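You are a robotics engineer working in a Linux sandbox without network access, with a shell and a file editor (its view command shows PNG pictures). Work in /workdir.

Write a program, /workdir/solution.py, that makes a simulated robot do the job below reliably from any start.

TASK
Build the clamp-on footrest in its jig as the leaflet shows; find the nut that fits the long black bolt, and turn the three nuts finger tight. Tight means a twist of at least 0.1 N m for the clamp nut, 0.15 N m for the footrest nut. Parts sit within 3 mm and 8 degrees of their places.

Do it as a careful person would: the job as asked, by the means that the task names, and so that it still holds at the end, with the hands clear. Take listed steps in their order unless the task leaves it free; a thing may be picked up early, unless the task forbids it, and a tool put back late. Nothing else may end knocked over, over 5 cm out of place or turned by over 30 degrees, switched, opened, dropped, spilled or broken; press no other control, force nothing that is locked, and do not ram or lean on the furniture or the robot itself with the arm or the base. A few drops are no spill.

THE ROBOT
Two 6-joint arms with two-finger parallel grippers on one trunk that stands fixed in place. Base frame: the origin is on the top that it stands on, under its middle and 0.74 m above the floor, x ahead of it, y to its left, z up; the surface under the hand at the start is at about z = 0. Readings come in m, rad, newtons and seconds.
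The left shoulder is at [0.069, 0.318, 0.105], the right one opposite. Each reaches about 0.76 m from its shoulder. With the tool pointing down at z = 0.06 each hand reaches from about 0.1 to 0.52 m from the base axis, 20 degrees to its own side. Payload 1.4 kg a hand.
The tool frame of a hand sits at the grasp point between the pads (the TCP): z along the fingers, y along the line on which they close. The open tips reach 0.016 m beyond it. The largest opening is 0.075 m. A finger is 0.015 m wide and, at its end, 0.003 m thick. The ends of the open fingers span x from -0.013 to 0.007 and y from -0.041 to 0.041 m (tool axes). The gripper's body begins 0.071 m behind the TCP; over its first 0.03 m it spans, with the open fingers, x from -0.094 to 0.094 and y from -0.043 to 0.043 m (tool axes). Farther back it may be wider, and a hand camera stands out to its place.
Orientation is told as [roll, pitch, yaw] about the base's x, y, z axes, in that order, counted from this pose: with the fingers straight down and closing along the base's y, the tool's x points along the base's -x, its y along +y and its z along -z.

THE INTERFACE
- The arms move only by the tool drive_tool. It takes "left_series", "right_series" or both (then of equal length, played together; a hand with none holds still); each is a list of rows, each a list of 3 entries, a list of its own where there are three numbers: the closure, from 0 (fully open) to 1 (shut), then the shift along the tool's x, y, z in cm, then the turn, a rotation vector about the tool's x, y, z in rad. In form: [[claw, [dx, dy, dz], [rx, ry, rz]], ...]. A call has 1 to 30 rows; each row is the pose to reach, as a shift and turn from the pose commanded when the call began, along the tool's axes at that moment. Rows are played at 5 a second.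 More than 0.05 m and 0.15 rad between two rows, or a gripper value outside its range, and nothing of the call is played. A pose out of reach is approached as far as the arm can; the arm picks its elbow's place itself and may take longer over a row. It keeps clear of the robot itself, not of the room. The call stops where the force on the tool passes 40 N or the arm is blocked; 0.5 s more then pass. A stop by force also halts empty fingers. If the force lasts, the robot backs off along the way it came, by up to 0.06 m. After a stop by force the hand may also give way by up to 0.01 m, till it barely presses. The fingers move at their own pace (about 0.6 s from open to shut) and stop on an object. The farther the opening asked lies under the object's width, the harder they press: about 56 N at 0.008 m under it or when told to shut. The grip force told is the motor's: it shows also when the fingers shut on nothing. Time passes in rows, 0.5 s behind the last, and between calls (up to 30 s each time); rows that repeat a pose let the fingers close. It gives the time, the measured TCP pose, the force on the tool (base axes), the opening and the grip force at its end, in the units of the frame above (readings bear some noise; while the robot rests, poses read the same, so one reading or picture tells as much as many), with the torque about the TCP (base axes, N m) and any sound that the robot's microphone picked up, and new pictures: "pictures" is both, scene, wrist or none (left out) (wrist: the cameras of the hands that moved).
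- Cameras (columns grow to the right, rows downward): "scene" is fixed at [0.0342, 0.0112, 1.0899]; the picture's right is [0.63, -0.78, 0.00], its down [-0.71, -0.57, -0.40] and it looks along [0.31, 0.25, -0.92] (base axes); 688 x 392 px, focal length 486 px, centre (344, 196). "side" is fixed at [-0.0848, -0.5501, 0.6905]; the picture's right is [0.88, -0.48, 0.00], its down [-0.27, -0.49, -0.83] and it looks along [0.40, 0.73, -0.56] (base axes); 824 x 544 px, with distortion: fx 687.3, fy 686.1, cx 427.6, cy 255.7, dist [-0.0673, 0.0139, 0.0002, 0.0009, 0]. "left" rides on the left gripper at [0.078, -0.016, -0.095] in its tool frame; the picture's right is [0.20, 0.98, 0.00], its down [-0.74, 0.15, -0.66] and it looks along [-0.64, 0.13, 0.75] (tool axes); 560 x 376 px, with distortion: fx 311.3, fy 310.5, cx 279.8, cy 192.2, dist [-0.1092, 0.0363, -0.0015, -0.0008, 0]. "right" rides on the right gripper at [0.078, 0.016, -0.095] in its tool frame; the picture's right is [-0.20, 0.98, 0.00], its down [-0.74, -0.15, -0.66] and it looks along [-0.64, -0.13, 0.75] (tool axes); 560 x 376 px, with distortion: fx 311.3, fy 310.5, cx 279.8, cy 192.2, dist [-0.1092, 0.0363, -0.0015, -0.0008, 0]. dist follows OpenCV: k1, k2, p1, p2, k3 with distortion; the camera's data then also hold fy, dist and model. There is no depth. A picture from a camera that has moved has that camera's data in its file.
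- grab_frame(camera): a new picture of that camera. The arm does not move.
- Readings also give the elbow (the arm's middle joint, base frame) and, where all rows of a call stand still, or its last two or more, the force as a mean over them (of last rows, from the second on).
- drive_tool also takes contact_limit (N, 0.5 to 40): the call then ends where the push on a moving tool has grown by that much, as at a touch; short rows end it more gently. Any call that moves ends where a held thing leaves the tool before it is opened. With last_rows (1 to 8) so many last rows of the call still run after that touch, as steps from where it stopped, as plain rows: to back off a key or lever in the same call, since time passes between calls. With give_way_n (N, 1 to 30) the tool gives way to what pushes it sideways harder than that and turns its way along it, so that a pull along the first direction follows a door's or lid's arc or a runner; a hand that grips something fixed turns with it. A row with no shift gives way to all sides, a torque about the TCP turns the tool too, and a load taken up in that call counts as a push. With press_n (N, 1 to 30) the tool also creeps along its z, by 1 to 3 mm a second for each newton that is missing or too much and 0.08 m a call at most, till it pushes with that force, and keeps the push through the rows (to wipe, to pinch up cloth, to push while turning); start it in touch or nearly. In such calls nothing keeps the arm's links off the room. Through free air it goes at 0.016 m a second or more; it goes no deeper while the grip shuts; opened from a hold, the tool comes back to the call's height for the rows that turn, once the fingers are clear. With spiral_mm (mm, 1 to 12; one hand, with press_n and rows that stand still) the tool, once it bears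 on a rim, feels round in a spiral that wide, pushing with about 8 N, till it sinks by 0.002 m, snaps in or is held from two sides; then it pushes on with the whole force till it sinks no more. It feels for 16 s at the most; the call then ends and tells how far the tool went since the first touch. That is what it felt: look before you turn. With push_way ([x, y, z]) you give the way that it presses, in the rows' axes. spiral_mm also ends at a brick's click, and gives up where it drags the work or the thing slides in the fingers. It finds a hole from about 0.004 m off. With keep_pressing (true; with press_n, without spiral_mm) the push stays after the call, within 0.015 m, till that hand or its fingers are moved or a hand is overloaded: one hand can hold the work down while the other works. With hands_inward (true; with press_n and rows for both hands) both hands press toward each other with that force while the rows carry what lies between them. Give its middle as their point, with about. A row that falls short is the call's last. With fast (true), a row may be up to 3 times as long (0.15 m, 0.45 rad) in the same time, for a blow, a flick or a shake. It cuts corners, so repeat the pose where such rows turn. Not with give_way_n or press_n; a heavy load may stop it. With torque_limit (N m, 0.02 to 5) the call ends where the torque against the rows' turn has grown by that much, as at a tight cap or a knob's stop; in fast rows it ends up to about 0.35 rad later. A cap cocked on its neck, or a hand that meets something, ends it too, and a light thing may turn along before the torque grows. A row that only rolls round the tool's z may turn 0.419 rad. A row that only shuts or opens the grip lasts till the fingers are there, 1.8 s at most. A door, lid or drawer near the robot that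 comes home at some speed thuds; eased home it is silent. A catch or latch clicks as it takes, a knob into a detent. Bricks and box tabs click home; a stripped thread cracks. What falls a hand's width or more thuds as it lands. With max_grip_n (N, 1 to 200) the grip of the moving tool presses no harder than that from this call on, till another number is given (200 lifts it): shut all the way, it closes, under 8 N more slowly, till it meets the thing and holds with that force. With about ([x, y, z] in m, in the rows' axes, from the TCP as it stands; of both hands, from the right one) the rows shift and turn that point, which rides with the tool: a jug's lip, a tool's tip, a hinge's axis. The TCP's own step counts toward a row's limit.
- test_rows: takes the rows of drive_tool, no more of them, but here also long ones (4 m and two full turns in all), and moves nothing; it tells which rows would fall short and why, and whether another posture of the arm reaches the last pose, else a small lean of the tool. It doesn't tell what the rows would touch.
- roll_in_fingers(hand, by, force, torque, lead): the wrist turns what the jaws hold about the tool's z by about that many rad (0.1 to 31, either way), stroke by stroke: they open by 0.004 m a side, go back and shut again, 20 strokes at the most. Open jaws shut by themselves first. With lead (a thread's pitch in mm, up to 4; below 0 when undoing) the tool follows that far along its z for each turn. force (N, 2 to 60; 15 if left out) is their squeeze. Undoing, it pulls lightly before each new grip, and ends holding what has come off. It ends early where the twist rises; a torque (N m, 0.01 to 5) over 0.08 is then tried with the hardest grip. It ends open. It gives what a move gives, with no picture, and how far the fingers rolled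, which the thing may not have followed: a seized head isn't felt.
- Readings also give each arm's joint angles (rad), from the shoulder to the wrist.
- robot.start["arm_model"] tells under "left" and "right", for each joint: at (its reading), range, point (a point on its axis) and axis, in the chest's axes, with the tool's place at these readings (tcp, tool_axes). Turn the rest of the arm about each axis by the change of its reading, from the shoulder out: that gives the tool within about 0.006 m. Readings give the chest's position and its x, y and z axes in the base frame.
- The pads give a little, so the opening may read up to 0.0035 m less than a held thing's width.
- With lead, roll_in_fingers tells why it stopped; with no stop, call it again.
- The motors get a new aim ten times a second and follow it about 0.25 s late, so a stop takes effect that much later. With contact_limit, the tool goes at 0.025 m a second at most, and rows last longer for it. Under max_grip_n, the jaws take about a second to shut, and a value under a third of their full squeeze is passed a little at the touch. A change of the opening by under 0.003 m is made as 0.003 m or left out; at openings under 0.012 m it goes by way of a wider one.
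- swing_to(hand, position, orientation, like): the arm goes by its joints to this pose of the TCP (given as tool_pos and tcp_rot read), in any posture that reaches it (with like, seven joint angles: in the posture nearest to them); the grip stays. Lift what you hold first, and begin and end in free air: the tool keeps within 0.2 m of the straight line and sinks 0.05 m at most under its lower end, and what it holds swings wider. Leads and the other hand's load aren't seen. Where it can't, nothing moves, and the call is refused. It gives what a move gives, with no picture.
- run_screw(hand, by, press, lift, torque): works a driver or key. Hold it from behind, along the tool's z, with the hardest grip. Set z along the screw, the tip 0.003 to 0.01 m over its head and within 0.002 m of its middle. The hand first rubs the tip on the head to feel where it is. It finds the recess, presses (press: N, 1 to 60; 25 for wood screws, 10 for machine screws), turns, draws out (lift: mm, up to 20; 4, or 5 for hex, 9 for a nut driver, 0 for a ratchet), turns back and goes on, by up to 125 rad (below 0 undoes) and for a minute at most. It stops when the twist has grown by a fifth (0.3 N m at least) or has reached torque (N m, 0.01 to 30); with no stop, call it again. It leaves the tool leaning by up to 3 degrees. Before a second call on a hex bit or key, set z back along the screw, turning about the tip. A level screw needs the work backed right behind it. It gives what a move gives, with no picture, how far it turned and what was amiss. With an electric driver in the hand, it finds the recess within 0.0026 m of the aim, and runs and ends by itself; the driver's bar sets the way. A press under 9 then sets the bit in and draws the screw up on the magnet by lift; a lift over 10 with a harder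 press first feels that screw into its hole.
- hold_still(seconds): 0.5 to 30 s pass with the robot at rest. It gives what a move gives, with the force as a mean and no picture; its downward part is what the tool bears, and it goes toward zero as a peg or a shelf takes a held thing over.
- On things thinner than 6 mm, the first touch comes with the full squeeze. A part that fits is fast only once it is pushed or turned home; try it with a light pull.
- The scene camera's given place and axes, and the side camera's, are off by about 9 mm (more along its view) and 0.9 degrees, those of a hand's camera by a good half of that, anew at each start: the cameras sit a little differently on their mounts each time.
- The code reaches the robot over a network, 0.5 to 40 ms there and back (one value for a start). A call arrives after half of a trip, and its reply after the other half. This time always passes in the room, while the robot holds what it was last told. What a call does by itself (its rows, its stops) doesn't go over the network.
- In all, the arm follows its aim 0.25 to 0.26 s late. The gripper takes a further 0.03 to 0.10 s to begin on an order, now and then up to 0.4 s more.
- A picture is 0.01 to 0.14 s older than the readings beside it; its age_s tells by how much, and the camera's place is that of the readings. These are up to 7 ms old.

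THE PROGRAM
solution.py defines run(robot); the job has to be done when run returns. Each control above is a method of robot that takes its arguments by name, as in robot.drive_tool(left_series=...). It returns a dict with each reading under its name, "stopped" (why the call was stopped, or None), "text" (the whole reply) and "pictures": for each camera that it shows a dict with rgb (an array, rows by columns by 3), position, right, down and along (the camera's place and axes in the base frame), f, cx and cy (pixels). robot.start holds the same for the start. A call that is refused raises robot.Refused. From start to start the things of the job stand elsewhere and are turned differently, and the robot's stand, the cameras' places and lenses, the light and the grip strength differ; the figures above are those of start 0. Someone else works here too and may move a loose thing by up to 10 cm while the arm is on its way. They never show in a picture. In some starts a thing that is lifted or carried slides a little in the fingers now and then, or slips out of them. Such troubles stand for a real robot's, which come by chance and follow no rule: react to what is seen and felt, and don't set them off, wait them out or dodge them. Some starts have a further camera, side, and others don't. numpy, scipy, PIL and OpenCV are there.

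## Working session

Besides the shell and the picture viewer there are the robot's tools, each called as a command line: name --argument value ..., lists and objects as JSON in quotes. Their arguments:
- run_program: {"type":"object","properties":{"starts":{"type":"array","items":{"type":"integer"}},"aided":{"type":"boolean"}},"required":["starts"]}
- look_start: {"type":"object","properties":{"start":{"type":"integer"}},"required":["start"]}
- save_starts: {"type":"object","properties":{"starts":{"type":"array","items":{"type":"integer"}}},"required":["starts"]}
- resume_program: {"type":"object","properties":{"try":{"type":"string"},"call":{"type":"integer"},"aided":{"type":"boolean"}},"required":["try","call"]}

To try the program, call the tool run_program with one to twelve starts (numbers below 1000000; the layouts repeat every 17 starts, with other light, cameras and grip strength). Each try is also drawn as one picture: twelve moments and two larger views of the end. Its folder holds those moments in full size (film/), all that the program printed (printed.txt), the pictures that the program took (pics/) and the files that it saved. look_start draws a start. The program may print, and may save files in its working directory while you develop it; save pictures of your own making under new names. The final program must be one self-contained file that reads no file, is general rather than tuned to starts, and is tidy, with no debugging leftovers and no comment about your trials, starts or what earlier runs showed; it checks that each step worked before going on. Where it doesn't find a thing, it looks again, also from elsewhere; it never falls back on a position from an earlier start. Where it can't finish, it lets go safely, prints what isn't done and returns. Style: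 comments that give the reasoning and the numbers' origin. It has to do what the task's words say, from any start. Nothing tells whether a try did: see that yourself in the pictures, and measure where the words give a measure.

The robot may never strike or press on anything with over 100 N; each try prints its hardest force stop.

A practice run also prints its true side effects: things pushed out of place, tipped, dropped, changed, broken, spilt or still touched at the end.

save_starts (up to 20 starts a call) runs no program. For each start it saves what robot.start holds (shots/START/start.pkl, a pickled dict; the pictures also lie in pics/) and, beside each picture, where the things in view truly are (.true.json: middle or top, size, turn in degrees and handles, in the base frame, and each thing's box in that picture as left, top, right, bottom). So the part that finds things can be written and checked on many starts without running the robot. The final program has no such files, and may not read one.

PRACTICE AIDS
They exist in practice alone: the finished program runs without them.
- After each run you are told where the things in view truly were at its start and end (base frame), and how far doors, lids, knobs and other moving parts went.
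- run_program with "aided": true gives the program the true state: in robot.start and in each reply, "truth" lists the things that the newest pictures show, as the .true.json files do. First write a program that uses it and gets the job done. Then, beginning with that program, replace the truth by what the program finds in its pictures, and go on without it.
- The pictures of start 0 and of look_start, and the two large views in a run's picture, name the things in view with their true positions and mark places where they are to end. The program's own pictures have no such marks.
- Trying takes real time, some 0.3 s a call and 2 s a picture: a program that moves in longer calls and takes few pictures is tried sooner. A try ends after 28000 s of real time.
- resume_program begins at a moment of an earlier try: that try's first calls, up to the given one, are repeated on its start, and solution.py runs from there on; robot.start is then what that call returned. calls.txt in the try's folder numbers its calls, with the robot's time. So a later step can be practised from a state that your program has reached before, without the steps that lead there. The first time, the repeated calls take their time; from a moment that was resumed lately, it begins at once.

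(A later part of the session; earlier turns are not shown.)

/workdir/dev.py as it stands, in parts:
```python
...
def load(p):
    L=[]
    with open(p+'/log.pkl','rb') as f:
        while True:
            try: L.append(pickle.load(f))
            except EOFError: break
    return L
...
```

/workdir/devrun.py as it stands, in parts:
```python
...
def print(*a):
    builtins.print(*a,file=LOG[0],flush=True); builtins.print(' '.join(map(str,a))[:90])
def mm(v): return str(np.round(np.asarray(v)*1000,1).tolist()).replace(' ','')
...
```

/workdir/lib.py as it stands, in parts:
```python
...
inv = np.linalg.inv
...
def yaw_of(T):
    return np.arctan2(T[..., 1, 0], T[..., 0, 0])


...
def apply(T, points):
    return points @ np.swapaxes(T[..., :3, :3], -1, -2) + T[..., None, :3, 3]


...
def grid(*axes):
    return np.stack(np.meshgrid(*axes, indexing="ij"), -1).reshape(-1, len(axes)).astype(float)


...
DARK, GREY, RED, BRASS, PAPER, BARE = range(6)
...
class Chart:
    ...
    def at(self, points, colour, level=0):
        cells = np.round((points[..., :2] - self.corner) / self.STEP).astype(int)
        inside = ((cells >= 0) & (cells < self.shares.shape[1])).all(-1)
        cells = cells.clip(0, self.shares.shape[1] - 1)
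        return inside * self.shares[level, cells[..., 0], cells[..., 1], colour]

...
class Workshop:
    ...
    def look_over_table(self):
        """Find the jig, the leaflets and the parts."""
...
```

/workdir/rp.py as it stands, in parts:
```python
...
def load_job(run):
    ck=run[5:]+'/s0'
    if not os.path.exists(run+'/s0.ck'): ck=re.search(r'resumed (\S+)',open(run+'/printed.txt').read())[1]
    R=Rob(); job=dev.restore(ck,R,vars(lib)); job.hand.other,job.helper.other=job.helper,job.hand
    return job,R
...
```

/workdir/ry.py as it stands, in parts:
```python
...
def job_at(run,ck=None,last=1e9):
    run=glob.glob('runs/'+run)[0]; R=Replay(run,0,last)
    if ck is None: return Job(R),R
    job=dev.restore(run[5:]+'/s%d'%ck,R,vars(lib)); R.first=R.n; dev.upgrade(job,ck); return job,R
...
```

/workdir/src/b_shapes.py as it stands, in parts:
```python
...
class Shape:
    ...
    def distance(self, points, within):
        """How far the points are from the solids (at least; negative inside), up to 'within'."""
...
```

run_program --starts '[81,117,111,82,90,91,98,134]' --aided true

```text
start 81: the program ran to its end; ended at 2438 s after 1056 calls; force stops 0; side effects: none; picture: runs/029_start81/film.png
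truly, at the start (base frame, m): clamp u-bolt middle [0.233, 0.585, 0.033], turned -90.0 degrees; long black footrest bolt middle [0.102, 0.567, 0.053], turned -113.0 degrees; crash bar tube middle [0.147, 0.463, 0.014], turned 15.0 degrees; clamp saddle middle [0.301, 0.663, 0.007], turned 79.0 degrees; footrest bracket middle [0.235, 0.422, 0.013], turned -89.0 degrees; footrest rubber middle [0.436, 0.554, 0.036], turned 122.0 degrees; footrest washer middle [0.438, 0.33, 0.002], turned -117.0 degrees; clamp nut middle [0.418, 0.174, 0.006], turned 45.0 degrees; clamp nut middle [0.447, 0.246, 0.006], turned 163.0 degrees; footrest nut middle [0.116, 0.375, 0.007], turned -175.0 degrees; leaflet middle [0.607, -0.155, 0.133], turned -90.0 degrees; warning bulb middle [0.223, -0.15, 0.016], turned -90.0 degrees; friction plate middle [0.408, -0.535, 0.012], turned -90.0 degrees; warning bulb middle [0.223, -0.108, 0.016], turned -90.0 degrees; friction plate middle [0.275, -0.535, 0.012], turned -90.0 degrees; warning bulb middle [0.223, -0.066, 0.016], turned -90.0 degrees
truly, at the end (base frame, m): clamp u-bolt middle [0.348, 0.46, 0.043], turned -90.0 degrees; long black footrest bolt middle [0.348, 0.388, 0.099], turned 145.0 degrees; crash bar tube middle [0.348, 0.46, 0.034], turned -90.0 degrees; clamp saddle middle [0.348, 0.46, 0.049], turned 90.0 degrees; footrest bracket middle [0.348, 0.433, 0.059], turned -90.0 degrees; footrest rubber middle [0.348, 0.388, 0.098], turned 31.0 degrees; footrest washer middle [0.348, 0.388, 0.135], turned 144.0 degrees; clamp nut middle [0.347, 0.441, 0.067], turned -20.0 degrees; clamp nut middle [0.348, 0.479, 0.067], turned 174.0 degrees; footrest nut middle [0.348, 0.388, 0.144], turned -127.0 degrees; friction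 plate middle [0.275, -0.535, 0.012], turned -90.0 degrees; friction plate middle [0.142, -0.535, 0.012], turned -90.0 degrees; friction plate middle [0.408, -0.535, 0.012], turned -90.0 degrees; lifter plate middle [0.138, -0.646, 0.013], turned -90.0 degrees; oversize nut middle [0.313, 0.305, 0.008], turned -50.0 degrees; undersize nut middle [0.313, 0.245, 0.007], turned -70.0 degrees
bring left footrest nut 1.11 lean 0.20 slant 1 width 65.0
DONE

start 117: the program ran to its end; ended at 2636 s after 1091 calls; force stops 0; side effects: none; picture: runs/029_start117/film.png
truly, at the start (base frame, m): clamp u-bolt middle [0.183, 0.235, 0.033], turned -90.0 degrees; long black footrest bolt middle [0.117, 0.254, 0.053], turned -91.0 degrees; crash bar tube middle [0.041, 0.116, 0.014], turned 91.0 degrees; clamp saddle middle [0.501, 0.292, 0.007], turned 163.0 degrees; footrest bracket middle [0.186, 0.072, 0.013], turned -95.0 degrees; footrest rubber middle [0.429, 0.26, 0.036], turned -136.0 degrees; footrest washer middle [0.334, -0.09, 0.002], turned -114.0 degrees; clamp nut middle [0.259, -0.176, 0.006], turned 15.0 degrees; clamp nut middle [0.083, 0.004, 0.006], turned 144.0 degrees; footrest nut middle [0.061, -0.147, 0.007], turned -57.0 degrees; large bezel middle [0.293, -0.335, 0.007], turned -90.0 degrees; small bezel middle [0.288, -0.253, 0.007], turned -90.0 degrees; fuel gauge middle [0.2, -0.261, 0.013], turned -90.0 degrees; speedometer middle [0.2, -0.34, 0.013], turned -90.0 degrees; undersize nut middle [0.263, -0.105, 0.007], turned -70.0 degrees; leaflet middle [0.557, -0.505, 0.133], turned -90.0 degrees
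truly, at the end (base frame, m): clamp u-bolt middle [0.298, 0.11, 0.042], turned -90.0 degrees; long black footrest bolt middle [0.298, 0.038, 0.099], turned 31.0 degrees; crash bar tube middle [0.297, 0.11, 0.034], turned 90.0 degrees; clamp saddle middle [0.501, 0.292, 0.007], turned 163.0 degrees; footrest bracket middle [0.186, 0.072, 0.013], turned -95.0 degrees; footrest rubber middle [0.429, 0.26, 0.036], turned -136.0 degrees; footrest washer middle [0.334, -0.09, 0.002], turned -114.0 degrees; clamp nut middle [0.259, -0.176, 0.006], turned 15.0 degrees; clamp nut middle [0.083, 0.004, 0.006], turned 144.0 degrees; footrest nut middle [0.061, -0.147, 0.007], turned -57.0 degrees; warning bulb middle [0.173, -0.5, 0.016], turned -90.0 degrees; warning bulb middle [0.173, -0.458, 0.016], turned -90.0 degrees; warning bulb middle [0.173, -0.416, 0.016], turned -90.0 degrees; speedometer middle [0.2, -0.34, 0.013], turned -90.0 degrees; large bezel middle [0.293, -0.335, 0.007], turned -90.0 degrees; fuel gauge middle [0.2, -0.261, 0.013], turned -90.0 degrees
truly, parts that move: door lever turns from 0 (shut) to 40 (open) degrees: -0 at the start, -0 to -0 on the way, -0 at the end; light switch rocker turns from -7 (shut) to 7 (open) degrees: 7 at the start, 7 to 7 on the way, 7 at the end
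bring left bolt 0.85 lean 0.40 slant 1 width 42.0
Trouble: no saddle is to be seen
Trouble: no saddle is to be seen
Trouble: no saddle is to be seen
Trouble: no saddle is to be seen
Trouble: no saddle is to be seen
Trouble: no saddle is to be seen
Trouble: no saddle is to be seen
Trouble: no saddle is to be seen
FAILED saddle given up after 8 tries

start 111: the program ran to its end; ended at 2363 s after 1130 calls; force stops 0; side effects: none; picture: runs/029_start111/film.png
truly, at the start (base frame, m): clamp u-bolt middle [0.233, 0.285, 0.033], turned -90.0 degrees; long black footrest bolt middle [0.148, 0.335, 0.053], turned -119.0 degrees; crash bar tube middle [0.447, 0.186, 0.014], turned 9.0 degrees; clamp saddle middle [0.358, 0.345, 0.007], turned 158.0 degrees; footrest bracket middle [0.211, 0.049, 0.009], turned -94.0 degrees; footrest rubber middle [0.265, 0.391, 0.036], turned 131.0 degrees; footrest washer middle [0.382, -0.003, 0.008], turned -90.0 degrees; clamp nut middle [0.451, 0.097, 0.006], turned -62.0 degrees; clamp nut middle [0.349, -0.116, 0.006], turned 9.0 degrees; footrest nut middle [0.453, -0.125, 0.007], turned -40.0 degrees; large bezel middle [0.343, -0.285, 0.007], turned -90.0 degrees; small bezel middle [0.338, -0.203, 0.007], turned -90.0 degrees; speedometer middle [0.25, -0.29, 0.013], turned -90.0 degrees; fuel gauge middle [0.25, -0.211, 0.013], turned -90.0 degrees; warning bulb middle [0.223, -0.408, 0.016], turned -90.0 degrees; warning bulb middle [0.223, -0.45, 0.016], turned -90.0 degrees
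truly, at the end (base frame, m): clamp u-bolt middle [0.348, 0.159, 0.043], turned -91.0 degrees; long black footrest bolt middle [0.348, 0.088, 0.099], turned -155.0 degrees; crash bar tube middle [0.347, 0.16, 0.034], turned 90.0 degrees; clamp saddle middle [0.348, 0.16, 0.049], turned 90.0 degrees; footrest bracket middle [0.348, 0.133, 0.059], turned -90.0 degrees; footrest rubber middle [0.348, 0.088, 0.098], turned 6.0 degrees; footrest washer middle [0.348, 0.088, 0.135], turned -148.0 degrees; clamp nut middle [0.347, 0.14, 0.067], turned -13.0 degrees; clamp nut middle [0.348, 0.178, 0.067], turned 84.0 degrees; footrest nut middle [0.348, 0.088, 0.144], turned 8.0 degrees; warning bulb middle [0.223, -0.45, 0.016], turned -90.0 degrees; warning bulb middle [0.223, -0.408, 0.016], turned -90.0 degrees; speedometer middle [0.25, -0.29, 0.013], turned -90.0 degrees; large bezel middle [0.343, -0.285, 0.007], turned -90.0 degrees; fuel gauge middle [0.25, -0.211, 0.013], turned -90.0 degrees; small bezel middle [0.338, -0.203, 0.007], turned -90.0 degrees
DONE

start 82: the program ran to its end; ended at 2428 s after 1084 calls; force stops 0; side effects: none; picture: runs/029_start82/film.png
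truly, at the start (base frame, m): clamp u-bolt middle [0.233, 0.385, 0.033], turned -90.0 degrees; long black footrest bolt middle [0.128, 0.44, 0.053], turned -114.0 degrees; crash bar tube middle [0.279, 0.323, 0.014], turned 96.0 degrees; clamp saddle middle [0.454, 0.169, 0.007], turned 159.0 degrees; footrest bracket middle [0.239, 0.134, 0.008], turned -94.0 degrees; footrest rubber middle [0.333, 0.448, 0.036], turned -110.0 degrees; footrest washer middle [0.382, 0.051, 0.002], turned -86.0 degrees; clamp nut middle [0.115, 0.165, 0.006], turned 88.0 degrees; clamp nut middle [0.314, -0.027, 0.006], turned 33.0 degrees; footrest nut middle [0.448, 0.069, 0.007], turned 66.0 degrees; large bezel middle [0.343, -0.185, 0.007], turned -90.0 degrees; warning bulb middle [0.223, -0.308, 0.016], turned -90.0 degrees; warning bulb middle [0.223, -0.266, 0.016], turned -90.0 degrees; leaflet middle [0.607, -0.355, 0.133], turned -90.0 degrees; warning bulb middle [0.223, -0.35, 0.016], turned -90.0 degrees; speedometer middle [0.25, -0.19, 0.013], turned -90.0 degrees
truly, at the end (base frame, m): clamp u-bolt middle [0.348, 0.26, 0.043], turned -90.0 degrees; long black footrest bolt middle [0.348, 0.188, 0.099], turned -155.0 degrees; crash bar tube middle [0.348, 0.26, 0.034], turned 90.0 degrees; clamp saddle middle [0.348, 0.26, 0.049], turned -90.0 degrees; footrest bracket middle [0.348, 0.233, 0.059], turned -90.0 degrees; footrest rubber middle [0.348, 0.188, 0.098], turned 132.0 degrees; footrest washer middle [0.348, 0.188, 0.135], turned -102.0 degrees; clamp nut middle [0.348, 0.241, 0.067], turned 178.0 degrees; clamp nut middle [0.348, 0.279, 0.067], turned 109.0 degrees; footrest nut middle [0.348, 0.188, 0.144], turned 8.0 degrees; warning bulb middle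 [0.223, -0.35, 0.016], turned -90.0 degrees; warning bulb middle [0.223, -0.308, 0.016], turned -90.0 degrees; warning bulb middle [0.223, -0.266, 0.016], turned -90.0 degrees; speedometer middle [0.25, -0.19, 0.013], turned -90.0 degrees; friction plate middle [0.275, -0.735, 0.012], turned -90.0 degrees; friction plate middle [0.142, -0.735, 0.012], turned -90.0 degrees
bring left tube 0.08 lean 0.10 slant 0 width 28.0
DONE

start 90: the program ran to its end; ended at 2500 s after 1106 calls; force stops 0; side effects: none; picture: runs/029_start90/film.png
truly, at the start (base frame, m): clamp u-bolt middle [0.233, 0.385, 0.033], turned -90.0 degrees; long black footrest bolt middle [0.233, 0.474, 0.053], turned -55.0 degrees; crash bar tube middle [0.362, 0.328, 0.014], turned -80.0 degrees; clamp saddle middle [0.473, 0.432, 0.007], turned 122.0 degrees; footrest bracket middle [0.215, 0.139, 0.009], turned -78.0 degrees; footrest rubber middle [0.414, 0.473, 0.036], turned 4.0 degrees; footrest washer middle [0.392, 0.087, 0.01], turned -129.0 degrees; clamp nut middle [0.144, 0.385, 0.006], turned -47.0 degrees; clamp nut middle [0.055, 0.103, 0.006], turned 19.0 degrees; footrest nut middle [0.113, 0.23, 0.007], turned 171.0 degrees; large bezel middle [0.343, -0.185, 0.007], turned -90.0 degrees; warning bulb middle [0.223, -0.308, 0.016], turned -90.0 degrees; warning bulb middle [0.223, -0.266, 0.016], turned -90.0 degrees; warning bulb middle [0.223, -0.35, 0.016], turned -90.0 degrees; leaflet middle [0.607, -0.355, 0.133], turned -90.0 degrees; speedometer middle [0.25, -0.19, 0.013], turned -90.0 degrees
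truly, at the end (base frame, m): clamp u-bolt middle [0.348, 0.26, 0.043], turned -91.0 degrees; long black footrest bolt middle [0.348, 0.188, 0.099], turned -95.0 degrees; crash bar tube middle [0.348, 0.26, 0.034], turned -90.0 degrees; clamp saddle middle [0.349, 0.26, 0.049], turned 89.0 degrees; footrest bracket middle [0.349, 0.233, 0.059], turned -91.0 degrees; footrest rubber middle [0.348, 0.187, 0.098], turned -113.0 degrees; footrest washer middle [0.348, 0.187, 0.135], turned 20.0 degrees; clamp nut middle [0.348, 0.241, 0.067], turned 9.0 degrees; clamp nut middle [0.348, 0.279, 0.067], turned 119.0 degrees; footrest nut middle [0.348, 0.188, 0.144], turned 127.0 degrees; warning bulb middle [0.223, -0.35, 0.016], turned -90.0 degrees; warning bulb middle [0.223, -0.308, 0.016], turned -90.0 degrees; warning bulb middle [0.223, -0.266, 0.016], turned -90.0 degrees; friction plate middle [0.275, -0.735, 0.012], turned -90.0 degrees; friction plate middle [0.142, -0.735, 0.012], turned -90.0 degrees; speedometer middle [0.25, -0.19, 0.013], turned -90.0 degrees
Trouble: the clamp nut has moved
bring left footrest nut 0.85 lean 0.30 slant 1 width 26.0
DONE

start 91: the program ran to its end; ended at 2349 s after 1058 calls; force stops 0; side effects: none; picture: runs/029_start91/film.png
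truly, at the start (base frame, m): clamp u-bolt middle [0.233, 0.285, 0.033], turned -90.0 degrees; long black footrest bolt middle [0.24, 0.382, 0.053], turned -120.0 degrees; crash bar tube middle [0.418, 0.356, 0.014], turned -76.0 degrees; clamp saddle middle [0.141, 0.199, 0.007], turned -100.0 degrees; footrest bracket middle [0.251, 0.161, 0.011], turned -86.0 degrees; footrest rubber middle [0.459, 0.082, 0.036], turned 153.0 degrees; footrest washer middle [0.375, 0.016, 0.002], turned -87.0 degrees; clamp nut middle [0.164, 0.34, 0.006], turned 40.0 degrees; clamp nut middle [0.247, 0.008, 0.006], turned 46.0 degrees; footrest nut middle [0.454, -0.05, 0.007], turned -17.0 degrees; large bezel middle [0.343, -0.285, 0.007], turned -90.0 degrees; small bezel middle [0.338, -0.203, 0.007], turned -90.0 degrees; speedometer middle [0.25, -0.29, 0.013], turned -90.0 degrees; fuel gauge middle [0.25, -0.211, 0.013], turned -90.0 degrees; leaflet middle [0.611, 0.172, 0.133], turned -91.0 degrees; leaflet middle [0.607, -0.455, 0.133], turned -90.0 degrees
truly, at the end (base frame, m): clamp u-bolt middle [0.348, 0.159, 0.043], turned -90.0 degrees; long black footrest bolt middle [0.348, 0.088, 0.099], turned 145.0 degrees; crash bar tube middle [0.347, 0.16, 0.034], turned -90.0 degrees; clamp saddle middle [0.348, 0.16, 0.049], turned -90.0 degrees; footrest bracket middle [0.348, 0.133, 0.059], turned -90.0 degrees; footrest rubber middle [0.348, 0.087, 0.098], turned 83.0 degrees; footrest washer middle [0.348, 0.088, 0.135], turned -131.0 degrees; clamp nut middle [0.348, 0.141, 0.067], turned -65.0 degrees; clamp nut middle [0.348, 0.179, 0.067], turned 64.0 degrees; footrest nut middle [0.348, 0.088, 0.144], turned -53.0 degrees; speedometer middle [0.25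, -0.29, 0.013], turned -90.0 degrees; large bezel middle [0.343, -0.285, 0.007], turned -90.0 degrees; fuel gauge middle [0.25, -0.211, 0.013], turned -90.0 degrees; small bezel middle [0.338, -0.203, 0.007], turned -90.0 degrees; leaflet middle [0.607, -0.455, 0.133], turned -90.0 degrees; friction plate middle [0.275, -0.835, 0.012], turned -90.0 degrees
Trouble: something is in the fingers' way at the footrest nut
DONE

start 98: the program ran to its end; ended at 2356 s after 1024 calls; force stops 0; side effects: none; picture: runs/029_start98/film.png
truly, at the start (base frame, m): clamp u-bolt middle [0.233, 0.585, 0.033], turned -90.0 degrees; long black footrest bolt middle [0.102, 0.567, 0.053], turned -113.0 degrees; crash bar tube middle [0.147, 0.463, 0.014], turned 15.0 degrees; clamp saddle middle [0.301, 0.663, 0.007], turned 79.0 degrees; footrest bracket middle [0.235, 0.422, 0.013], turned -89.0 degrees; footrest rubber middle [0.436, 0.554, 0.036], turned 122.0 degrees; footrest washer middle [0.438, 0.33, 0.002], turned -117.0 degrees; clamp nut middle [0.418, 0.174, 0.006], turned 45.0 degrees; clamp nut middle [0.447, 0.246, 0.006], turned 163.0 degrees; footrest nut middle [0.116, 0.375, 0.007], turned -175.0 degrees; leaflet middle [0.607, -0.155, 0.133], turned -90.0 degrees; warning bulb middle [0.223, -0.15, 0.016], turned -90.0 degrees; friction plate middle [0.408, -0.535, 0.012], turned -90.0 degrees; warning bulb middle [0.223, -0.108, 0.016], turned -90.0 degrees; warning bulb middle [0.223, -0.066, 0.016], turned -90.0 degrees; large bezel middle [0.343, 0.015, 0.007], turned -90.0 degrees
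truly, at the end (base frame, m): clamp u-bolt middle [0.348, 0.46, 0.043], turned -90.0 degrees; long black footrest bolt middle [0.348, 0.388, 0.099], turned -155.0 degrees; crash bar tube middle [0.347, 0.46, 0.034], turned -90.0 degrees; clamp saddle middle [0.348, 0.46, 0.049], turned 90.0 degrees; footrest bracket middle [0.348, 0.433, 0.059], turned -90.0 degrees; footrest rubber middle [0.348, 0.388, 0.098], turned 35.0 degrees; footrest washer middle [0.348, 0.387, 0.135], turned -167.0 degrees; clamp nut middle [0.348, 0.441, 0.067], turned 5.0 degrees; clamp nut middle [0.348, 0.479, 0.067], turned 122.0 degrees; footrest nut middle [0.348, 0.388, 0.144], turned 113.0 degrees; friction plate middle [0.275, -0.535, 0.012], turned -90.0 degrees; friction plate middle [0.142, -0.535, 0.012], turned -90.0 degrees; friction plate middle [0.408, -0.535, 0.012], turned -90.0 degrees; lifter plate middle [0.138, -0.646, 0.013], turned -90.0 degrees; oversize nut middle [0.313, 0.305, 0.008], turned -50.0 degrees; undersize nut middle [0.313, 0.245, 0.007], turned -70.0 degrees
bring left footrest nut 1.41 lean 0.20 slant 1 width 65.0
DONE

start 134: the program ran to its end; ended at 2709 s after 1060 calls; force stops 0; side effects: none; picture: runs/029_start134/film.png
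truly, at the start (base frame, m): clamp u-bolt middle [0.183, 0.235, 0.033], turned -90.0 degrees; long black footrest bolt middle [0.117, 0.254, 0.053], turned -91.0 degrees; crash bar tube middle [0.041, 0.116, 0.014], turned 91.0 degrees; clamp saddle middle [0.501, 0.292, 0.007], turned 163.0 degrees; footrest bracket middle [0.186, 0.072, 0.013], turned -95.0 degrees; footrest rubber middle [0.429, 0.26, 0.036], turned -136.0 degrees; footrest washer middle [0.334, -0.09, 0.002], turned -114.0 degrees; clamp nut middle [0.259, -0.176, 0.006], turned 15.0 degrees; clamp nut middle [0.083, 0.004, 0.006], turned 144.0 degrees; footrest nut middle [0.061, -0.147, 0.007], turned -57.0 degrees; large bezel middle [0.293, -0.335, 0.007], turned -90.0 degrees; small bezel middle [0.288, -0.253, 0.007], turned -90.0 degrees; fuel gauge middle [0.2, -0.261, 0.013], turned -90.0 degrees; speedometer middle [0.2, -0.34, 0.013], turned -90.0 degrees; undersize nut middle [0.263, -0.105, 0.007], turned -70.0 degrees; leaflet middle [0.557, -0.505, 0.133], turned -90.0 degrees
truly, at the end (base frame, m): clamp u-bolt middle [0.298, 0.11, 0.042], turned -90.0 degrees; long black footrest bolt middle [0.298, 0.038, 0.099], turned 31.0 degrees; crash bar tube middle [0.298, 0.11, 0.034], turned 90.0 degrees; clamp saddle middle [0.501, 0.292, 0.007], turned 163.0 degrees; footrest bracket middle [0.186, 0.072, 0.013], turned -95.0 degrees; footrest rubber middle [0.429, 0.26, 0.036], turned -136.0 degrees; footrest washer middle [0.334, -0.09, 0.002], turned -114.0 degrees; clamp nut middle [0.259, -0.176, 0.006], turned 15.0 degrees; clamp nut middle [0.083, 0.004, 0.006], turned 144.0 degrees; footrest nut middle [0.061, -0.147, 0.007], turned -57.0 degrees; warning bulb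 middle [0.173, -0.5, 0.016], turned -90.0 degrees; warning bulb middle [0.173, -0.458, 0.016], turned -90.0 degrees; warning bulb middle [0.173, -0.416, 0.016], turned -90.0 degrees; speedometer middle [0.2, -0.34, 0.013], turned -90.0 degrees; large bezel middle [0.293, -0.335, 0.007], turned -90.0 degrees; fuel gauge middle [0.2, -0.261, 0.013], turned -90.0 degrees
truly, parts that move: door lever turns from 0 (shut) to 40 (open) degrees: -0 at the start, -0 to -0 on the way, -0 at the end; light switch rocker turns from -7 (shut) to 7 (open) degrees: 7 at the start, 7 to 7 on the way, 7 at the end
bring left bolt 1.15 lean 0.40 slant 1 width 65.0
Trouble: no saddle is to be seen
Trouble: no saddle is to be seen
Trouble: no saddle is to be seen
Trouble: no saddle is to be seen
Trouble: no saddle is to be seen
Trouble: no saddle is to be seen
Trouble: no saddle is to be seen
Trouble: no saddle is to be seen
FAILED saddle given up after 8 tries
```

```bash
cd /workdir; grep -n "seek\|inspect" runs/029_start117/notes.txt | sed -n 1,24p | cut -c1-220; cat ry.py; sed -n 1,40p rp.py
```

```text
5:inspect U-bolt 3 [0.58] U-bolt [182.9,234.8,3.0] 0.0
19:inspect bolt 3 [0.64] bolt [118.1,253.4,0.0] 0.0
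26:inspect bolt 3 [0.73] bolt [330.0,291.1,0.0] 0.0
44:inspect tube 3 [0.84] tube [39.5,113.9,14.0] 0.0
60:seek saddle 0.14 5 [('[191.3,98.3,7.0]', 0.52), ('[195.2,100.1,11.1]', 0.38), ('[166.5,99.3,11.1]', 0.35)]
61:inspect saddle 3 [0.29] saddle [191.9,88.7,0.0] 0.0
62:inspect saddle 3 [0.16] saddle [189.3,99.3,11.1] 1.57
63:inspect saddle 3 [0.21] saddle [169.7,94.2,11.1] 1.57
64:seek saddle 0.28 18 [('[234.1,399.5,7.0]', 0.58), ('[199.9,399.7,7.0]', 0.56), ('[236.6,395.4,11.1]', 0.54)]
65:inspect saddle 3 [0.27] saddle [227.8,395.6,-0.0] 0.0
66:inspect saddle 3 [0.27] saddle [191.0,401.4,0.0] 0.0
67:inspect saddle 3 [0.29] saddle [229.1,389.9,11.1] 1.57
68:seek saddle 0.5 36 [('[264.5,-435.8,7.0]', 0.53), ('[466.7,-327.6,11.1]', 0.51), ('[471.1,-328.8,7.0]', 0.5)]
69:inspect saddle 3 [0.3] saddle [268.2,-439.9,0.0] 0.0
70:inspect saddle 3 [0.32] saddle [474.3,-326.1,11.1] 1.57
71:inspect saddle 3 [0.31] saddle [469.6,-325.8,0.0] 0.0
73:seek saddle 0.14 5 [('[162.6,64.5,11.1]', 0.32), ('[259.0,151.0,7.0]', 0.3), ('[165.2,88.9,11.1]', 0.28)]
74:seek saddle 0.28 18 [('[313.5,398.6,7.0]', 0.51), ('[383.6,393.5,11.1]', 0.47), ('[383.9,397.1,7.0]', 0.45)]
75:inspect saddle 3 [0.35] saddle [312.9,400.1,14.0] 3.14
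76:inspect saddle 3 [0.25] saddle [374.5,388.0,11.1] 1.57
77:inspect saddle 3 [0.17] saddle [392.1,398.9,0.0] 0.0
78:seek saddle 0.5 36 [('[132.8,402.9,7.0]', 0.5), ('[288.9,-329.7,7.0]', 0.43), ('[-80.5,14.6,11.1]', 0.42)]
79:inspect saddle 3 [0.24] saddle [139.8,400.4,-0.0] 0.0
80:inspect saddle 3 [0.19] saddle [290.3,-324.5,-0.0] 0.0
# replays a run's replies to the present code
from rp import *; mm=lib.mm
class End(BaseException): pass
class Replay:
    class Refused(Exception): pass
    def __init__(s,run,first=0,last=1e9):
        s.f=open(run+'/log.pkl','rb'); s.start=pickle.load(s.f)[2]; s.first=first; s.stop=last; s.n=0
    def note(s,*a,**k): pass
    def __getattr__(s,name):
        def f(**k):
            if name=='test_rows' and getattr(s,'free',0) is True: return {'text':''}
            while True:
                try: n,_,r=pickle.load(s.f)
                except EOFError: raise End
                if not n.startswith('note') and r['_n']>s.first and (n!='test_rows' or name==n): break
            if n!=name or r['_n']>s.stop: print('diverged',n,name,r['_n']); raise End
            s.last=r; return r
        return f
def job_at(run,ck=None,last=1e9):
    run=glob.glob('runs/'+run)[0]; R=Replay(run,0,last)
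    if ck is None: return Job(R),R
    job=dev.restore(run[5:]+'/s%d'%ck,R,vars(lib)); R.first=R.n; dev.upgrade(job,ck); return job,R
def why(B,h,q,op=None,held=None):
    """clearance from each thing alone"""
    keep=B.things,B.leaflets,B.fixed; B.things=B.leaflets=B.fixed=[]; out={'none':B.clearance(h,q,op,held).min()}
    for i,t in enumerate(keep[0]+keep[1]+keep[2]):
        B.things=[t]; c=B.clearance(h,q,op,held).min()
        if c<out['none']: out[t.kind+mm(t.centre)]=c
    B.things,B.leaflets,B.fixed=keep; return {k:round(float(v)*1000,1) for k,v in out.items()}
# offline replay of the sights
from offl import *
import re,os
N={'clamp u-bolt':'U-bolt','long black footrest bolt':'bolt','crash bar tube':'tube','clamp saddle':'saddle','footrest bracket':'bracket','footrest rubber':'rubber','footrest washer':'washer','clamp nut':'clamp nut','footrest nut':'footrest nut'}
class Rob:
    def __init__(s): s.pics={}; s.n=0; s.notes=[]
    def grab_frame(s,camera): return s.pics[camera]
    def note(s,tag,**k): s.notes.append(k)
lib.note=lambda *a,**k: None
lib.mm=lambda v: str(np.round(np.asarray(v)*1000,1).tolist()).replace(' ','')
def load_job(run):
    ck=run[5:]+'/s0'
    if not os.path.exists(run+'/s0.ck'): ck=re.search(r'resumed (\S+)',open(run+'/printed.txt').read())[1]
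    R=Rob(); job=dev.restore(ck,R,vars(lib)); job.hand.other,job.helper.other=job.helper,job.hand
    return job,R
def stream(run):
    """yields (name,k,r,job,R) with both hands read"""
    job,R=load_job(run); f=open(run+'/log.pkl','rb')
    while True:
        try: n,k,r=pickle.load(f)
        except EOFError: return
        if 'left_joint angles' in r:
            for h in job.hands: h.read(r)
        if n=='grab_frame': R.pics[k['camera']]=r; R.last=r
        yield n,k,r,job,R
def true_of(run,job,r,kind,near):
    J=truth(int(run.split('start')[1]))[1]; G=job.jig.T@inv(pose(J))
    tr=[(apply(G,np.array([t['centre']]))[0],t) for t in r.get('truth',[]) if N.get(t['name'])==kind]
    return min(tr,key=lambda p:norm(p[0]-near)) if tr else (np.full(3,np.nan),{'tilt':-1})
def replay(run,kinds=None):
    """runs Job.sight anew on each logged sight; yields (kind,first,old pose,new note,truth)"""
    first=True
    for n,k,r,job,R in stream(run):
        if n=='note:over': first=True
        if n=='note:sight2' and (not kinds or k['part'][0] in kinds):
            kind=k['part'][0]; h=job.hand
            if first:
                h.held=Thing(kind,k['before']); h.held_width=h.width; h.error=job.helper.error=np.eye(4)
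                if kind=='rubber': h.held.shape=rubber_shape(h.width/MM,range(9,64,9))
            th=[Thing(a,T) for a,T in k['things'] if a!='jig']; job.seated=th
```

View /workdir/runs/029_start117/film.png

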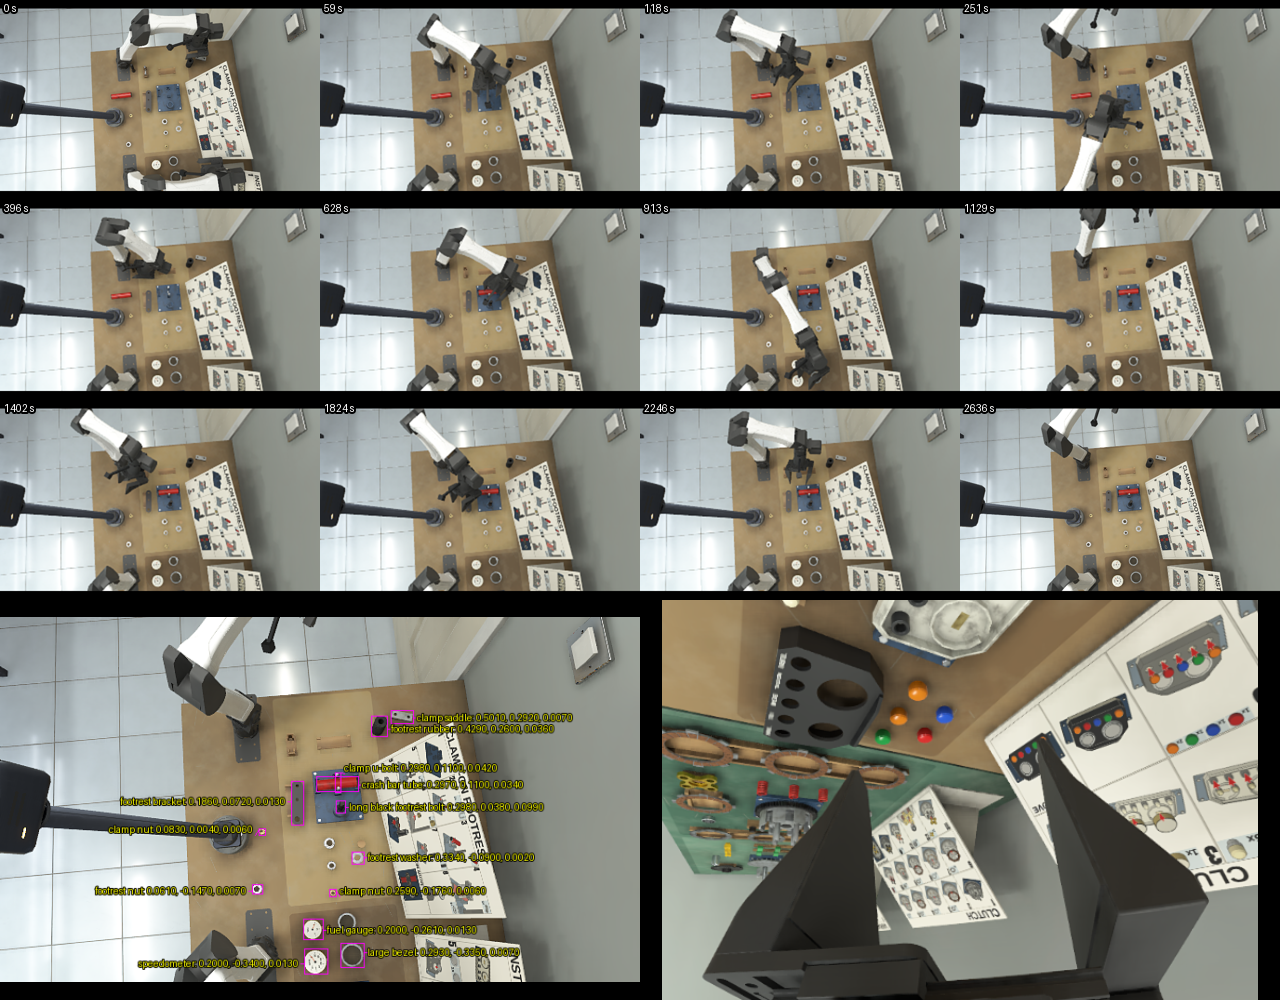

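```bash
cd /workdir; grep -n "leaflet" src/b_shapes.py; cat > t43.py <<'EOF'
from rp import *; mm=lib.mm
import json
for run in sorted(glob.glob('runs/029_*')):
    job,R=load_job(run)
    print(run[-3:],'jig',mm(job.jig.T[:2,3]),[(mm(t.T[:2,3]),round(yaw_of(t.T),2)) for t in job.bench.leaflets])
job,R=load_job('runs/029_start117')
print([(t.kind,mm(t.centre),round(float(t.score),2)) for t in job.bench.things[1:]])
for p in ((.501,.292,.003),(.429,.26,.003)):
    print([round(float(l.shape.distance(apply(inv(l.T),np.array([p])),.1)[0]),3) for l in job.bench.leaflets])
for s in range(17):
    fs=glob.glob(f'shots/{s}/pics/*.true.json'); L={}
    for f in fs:
        d=json.load(open(f)); d=d if isinstance(d,list) else d.get('things',d)
        for t in d:
            if t['name']=='leaflet': L[tuple(np.round(t['centre'],3))]=(np.round(t['size'],3).tolist(),t.get('turn'))
    print(s,{str([float(x) for x in k]):v[0] for k,v in L.items()})
EOF
python3 t43.py; cat t4.py
```

```text
181:    "leaflet": Shape([np.array([(x, y, z) for x, z in ((0, 0), (135, 265), (193, 0)) for y in (-210, 210)], float)], step=6),
111 jig [347.6,132.1] [('[506.8,130.1]', np.float64(-0.06)), ('[506.8,-809.9]', np.float64(0.0)), ('[506.8,-389.9]', np.float64(0.0)), ('[506.8,650.1]', np.float64(0.0))]
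117 jig [297.3,80.8] [('[415.1,-52.0]', np.float64(0.11)), ('[415.1,-992.0]', np.float64(0.0)), ('[415.1,-572.0]', np.float64(0.0)), ('[415.1,468.0]', np.float64(0.0))]
134 jig [298.6,81.1] [('[418.4,-51.7]', np.float64(0.11)), ('[418.4,-991.7]', np.float64(0.0)), ('[418.4,-571.7]', np.float64(0.0)), ('[418.4,468.3]', np.float64(0.0))]
t81 jig [347.7,432.1] [('[517.5,428.7]', np.float64(0.02)), ('[517.5,-511.3]', np.float64(0.0)), ('[517.5,-91.3]', np.float64(0.0)), ('[517.5,948.7]', np.float64(0.0))]
t82 jig [347.9,232.6] [('[514.6,225.6]', np.float64(-0.05)), ('[514.6,-714.4]', np.float64(0.0)), ('[514.6,-294.4]', np.float64(0.0)), ('[514.6,745.6]', np.float64(0.0))]
t90 jig [346.3,232.3] [('[507.5,158.0]', np.float64(-0.1)), ('[507.5,-782.0]', np.float64(0.0)), ('[507.5,-362.0]', np.float64(0.0)), ('[507.5,678.0]', np.float64(0.0))]
t91 jig [350.5,131.6] [('[515.2,173.9]', np.float64(-0.0)), ('[515.2,-766.1]', np.float64(0.0)), ('[515.2,-346.1]', np.float64(0.0)), ('[515.2,693.9]', np.float64(0.0))]
t98 jig [347.8,432.0] [('[519.5,424.1]', np.float64(0.03)), ('[519.5,-515.9]', np.float64(0.0)), ('[519.5,-95.9]', np.float64(0.0)), ('[519.5,944.1]', np.float64(0.0))]
[('bolt', '[118.8,253.8,52.5]', 0.56), ('washer', '[333.0,-91.7,1.5]', 1.2), ('tube', '[40.0,115.2,14.0]', 1.15), ('bracket', '[185.2,70.2,13.0]', 1.02), ('footrest nut', '[57.5,-148.5,7.0]', 0.88), ('oversize nut', '[262.2,-47.7,7.5]', 0.88), ('undersize nut', '[262.1,-106.6,6.5]', 0.86), ('clamp nut', '[82.0,2.3,5.5]', 0.79), ('U-bolt', '[183.3,234.9,33.5]', 0.77), ('clamp nut', '[258.2,-177.3,5.5]', 0.67)]
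[0.1, 0.1, 0.1, -0.003]
[0.099, 0.1, 0.1, -0.002]
0 {'[0.607, -0.205, 0.133]': [0.42, 0.193, 0.265]}
1 {'[0.607, -0.155, 0.133]': [0.42, 0.193, 0.265]}
2 {}
3 {'[0.607, -0.355, 0.133]': [0.42, 0.193, 0.265]}
4 {}
5 {'[0.607, -0.355, 0.133]': [0.42, 0.193, 0.265]}
6 {'[0.611, 0.172, 0.133]': [0.42, 0.193, 0.265], '[0.607, -0.455, 0.133]': [0.42, 0.193, 0.265]}
7 {'[0.607, -0.155, 0.133]': [0.42, 0.193, 0.265]}
8 {'[0.607, -0.455, 0.133]': [0.42, 0.193, 0.265]}
9 {'[0.607, -0.455, 0.133]': [0.42, 0.193, 0.265], '[0.605, 0.128, 0.133]': [0.42, 0.193, 0.265]}
10 {'[0.515, 0.147, 0.133]': [0.42, 0.193, 0.265]}
11 {}
12 {'[0.607, -0.455, 0.133]': [0.42, 0.193, 0.265]}
13 {'[0.607, -0.155, 0.133]': [0.42, 0.193, 0.265]}
14 {'[0.607, -0.355, 0.133]': [0.42, 0.193, 0.265]}
15 {'[0.557, -0.505, 0.133]': [0.42, 0.193, 0.265]}
16 {'[0.547, 0.14, 0.133]': [0.42, 0.193, 0.265], '[0.557, -0.505, 0.133]': [0.42, 0.193, 0.265]}
from offl import *
import pickle
lib.note=lambda *a,**k: None
def start(l): return pickle.load(open(f'shots/{l}/start.pkl','rb'))
lib.Hand.allowed=lambda s,q: s.own_gap(q).min()>0.002
lib.views_from=lambda b,h,q: q
for l in eval(sys.argv[1]):
    R=Fake(start(l)); R.next=R.start; job=Job(R); hs=job.hands; B=job.bench; h=hs[0]; hs[1].calibrated=True; hs[1].sample=hs[1].look(); hs[1].q=h.q=PARKED
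    T,J=truth(l); jig=pose(J); TT=true_things('start%d'%l,jig); job.jig=Thing('jig',jig,JIG); t0=time.time()
    o=[]; B.lean=9
    B.leaflets=[Thing('leaflet',pose((max(J[0]+.12,max(t.T[0,3] for t in TT)+.025),y,0))) for y in(-.21,.21,.63)]
    B.things=[job.jig,Thing('rest',jig@pose((-.12,-.002,0))@about('z',PI/2))]+TT
    if l==15: job.steps[:2]=job.steps[1::-1]
    for step in job.steps:
        k=step.kind; t=[t for t in TT if t.kind==k][0]; TT.remove(t)
        t.T[2,3]={'bracket':.0101,'tube':.014,'U-bolt':.003}.get(k,0); t.rest=resting(k)
        e=[lifted(h,t,t.T@twins(k)),job.ways(step)]
        p=plan_grip(B,h,grips(k),e,t)
        if norm(t.centre[:2]-h.arm.base)<.12 or not p or k=="U-bolt":
            o.append('**%s(%.0f) %s'%(k[:3],norm(t.centre[:2]-h.arm.base)*1000,p and '%.1f'%p[0]))
            for here,ch in job.holds(t):
                w=lifted(h,t,here); t1=time.time(); pp=plan_grip(B,h,ch,[w],t)
                o.append('[%s]'%(pp and '%.1f g%.0f s%d w%.0f %.0fs'%(pp[0],h.own_gap(h.solve(w[pp[3][0]]@pp[1])).min()*1000,pp[3][0]//len(here),pp[2]*1000,time.time()-t1)))
        B.things.remove(t); h.floor=.09; q0=h.q
        if not p: p=plan_grip(B,h,grips(k),e[1:]); p=(*p[:3],[0]+p[3])
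        seat=e[1][p[3][1],0]; h.held=Thing(k,inv(p[1])); h.width=p[2]; hover=step.stops[0][0]*MM+.012-seat[2,3]
        path=h.solve(up(np.r_[hover-.012,0,hover])@seat@p[1]); h.q=path[-1]
        if len(sys.argv)>2:
            q=B.posture_to_watch(hs[1],h,path); q2=B.posture_to_watch(hs[1],h,path,q); hs[1].q=q; rt=B.route(hs[1],q2); hs[1].q=PARKED; c=(h.tool_at(path[0])@h.held.T@np.r_[h.held.shape.centre,1])[:3]
            a,b=(hs[1].tool_at(np.array([q,q2]))@hs[1].mount())[:,:3,3]-c
            o.append('%s %.0f,%.0f/%.0f%s'%(k[:2],norm(a)*100,norm(b)*100,np.degrees(np.arccos(a@b/norm(a)/norm(b))),'r'*(len(rt)-1)))
        h.held=None; h.q=q0
        t.T=jig@step.seat; B.things.append(t)
    print(l,'%.0fs'%(time.time()-t0),*o,flush=True)
```

```bash
cd /workdir; cat > t44.py <<'EOF'
from ry import *
lib.print=lambda *a: None
old=lib.find_leaflets
def fl(chart,jig):
    L=old(chart,jig); o=[]
    for l in L:
        p=apply(l.T,grid(np.arange(0.07,0.19,.01),np.arange(-.19,.19,.01),[0]))
        o.append((mm(l.T[:2,3]),int((chart.at(p,BARE)>.5).sum())))
    print(run,o,flush=True); raise End
lib.find_leaflets=fl
for run in sys.argv[1:]:
    job,R=job_at(run)
    try: job.look_over_table()
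    except End: pass
EOF
(timeout 550 python3 t44.py 029_start117 029_start81 029_start90 029_start111 &  timeout 550 python3 t44.py 029_start134 029_start82 029_start91 029_start98; wait) 2>&1 | tail -12; grep -n "chart.at\|\.at(" src/*.py; sed -n 150,202p src/b_shapes.py
```

```text
029_start117 [('[415.1,-52.0]', 0), ('[415.1,-992.0]', 0), ('[415.1,-572.0]', 0), ('[415.1,468.0]', 103)]
029_start134 [('[418.4,-51.7]', 0), ('[418.4,-991.7]', 0), ('[418.4,-571.7]', 0), ('[418.4,468.3]', 101)]
029_start81 [('[517.5,428.7]', 0), ('[517.5,-511.3]', 0), ('[517.5,-91.3]', 36), ('[517.5,948.7]', 0)]
029_start82 [('[514.6,225.6]', 0), ('[514.6,-714.4]', 0), ('[514.6,-294.4]', 32), ('[514.6,745.6]', 0)]
029_start90 [('[507.5,158.0]', 0), ('[507.5,-782.0]', 0), ('[507.5,-362.0]', 0), ('[507.5,678.0]', 37)]
029_start91 [('[515.2,173.9]', 0), ('[515.2,-766.1]', 0), ('[515.2,-346.1]', 66), ('[515.2,693.9]', 0)]
029_start111 [('[506.8,130.1]', 0), ('[506.8,-809.9]', 0), ('[506.8,-389.9]', 27), ('[506.8,650.1]', 0)]
029_start98 [('[519.5,424.1]', 0), ('[519.5,-515.9]', 0), ('[519.5,-95.9]', 32), ('[519.5,944.1]', 0)]


def open_fingers_outline():
    """The open fingers' outline as their camera sees it: each one's outer front and inner back edge."""
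    front = [(6.2, 22.4, -48.2), (6.3, 15.9, -32.7), (6.4, 8.5, -15.5), (6, 7, -9.4), (6.4, 4.5, 3.2), (6, 3, 13.1)]
    back = [(5, 0, 14.5), (-6.1, -0.1, 13.5), (-8.8, -0.2, 10.1), (-18.2, -0.1, 0), (-28.9, 0.7, -11.9),
            (-40.8, 1.5, -25), (-51.3, 2.2, -36.7)]
    lines = [np.add(line, (0, 37.5, 0)) * (1, s, 1) for line in (front, back) for s in (-1, 1)]
    return Shape([box(-94, -84, -10, 10, -90, -71)], lines=lines, step=2)


JIG = jig_shape()
FINGER = finger_shape()
OPEN_FINGERS = open_fingers_outline()
TIP = 14.5 * MM         # how far the fingertips reach beyond the TCP
SHAPES = {
    "bolt": Shape([cylinder(11, 0, 7.5, n=6), cylinder(6, 7.5, 105)]),
    "U-bolt": u_bolt_shape(),
    "tube": Shape([cylinder(r, -half, half, n=32)[:, [2, 0, 1]] for r, half in ((14, 52), (13.9, 55))]),
    "saddle": saddle_shape(),
    "bracket": Shape([np.vstack([cylinder(15, 0, 6, s * 45.5) for s in (-1, 1)])],
                     [ring(r, z, x) for r, x in BRACKET_HOLES for z in (0, 6)]),
    "rubber": rubber_shape(),
    "washer": Shape([cylinder(16, 0, 3, n=32)], [ring(7.5, 3)]),
    "clamp nut": nut_shape(8.9, 7.45, 4.3, 11),
    "footrest nut": nut_shape(13, 11, 7, 14),           # M12, as the long bolt is
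    "oversize nut": nut_shape(15, 12.8, 8.4, 15),
    "undersize nut": nut_shape(11.5, 9.5, 6.2, 13),
    "rest": Shape([box(-39, 39, -21.2, 21.2, 0, 2.8)] + [box(s * 39, s * 44.5, -21.2, 21.2, 0, 10) for s in (-1, 1)]),
    "puck": Shape([cylinder(10, 0, 10)]),               # the wooden blocks under the bracket and the washer
    # A3 card that leans back at 63 degrees; its origin is in the middle of its front edge.
    "leaflet": Shape([np.array([(x, y, z) for x, z in ((0, 0), (135, 265), (193, 0)) for y in (-210, 210)], float)], step=6),
}


class Thing:
    """A shape at a pose."""

    def __init__(self, kind, T, shape=None):
        self.kind, self.T, self.shape = kind, T, shape or SHAPES[kind]
        self.score = 0          # how well it fits the pictures
        self.rests = None       # of a loose thing: the ways in which it may be lying
        self.rest = np.eye(4)   # and the one in which it does
        self.sure = False       # whether it has been seen from near

    @property
    def centre(self):
        return apply(self.T, self.shape.centre[None])[0]

    @property
    def place(self):
        """The level pose on the table under its middle."""
        return pose(self.centre * (1, 1, 0)) @ about("z", yaw_of(self.T @ inv(self.rest)))
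```

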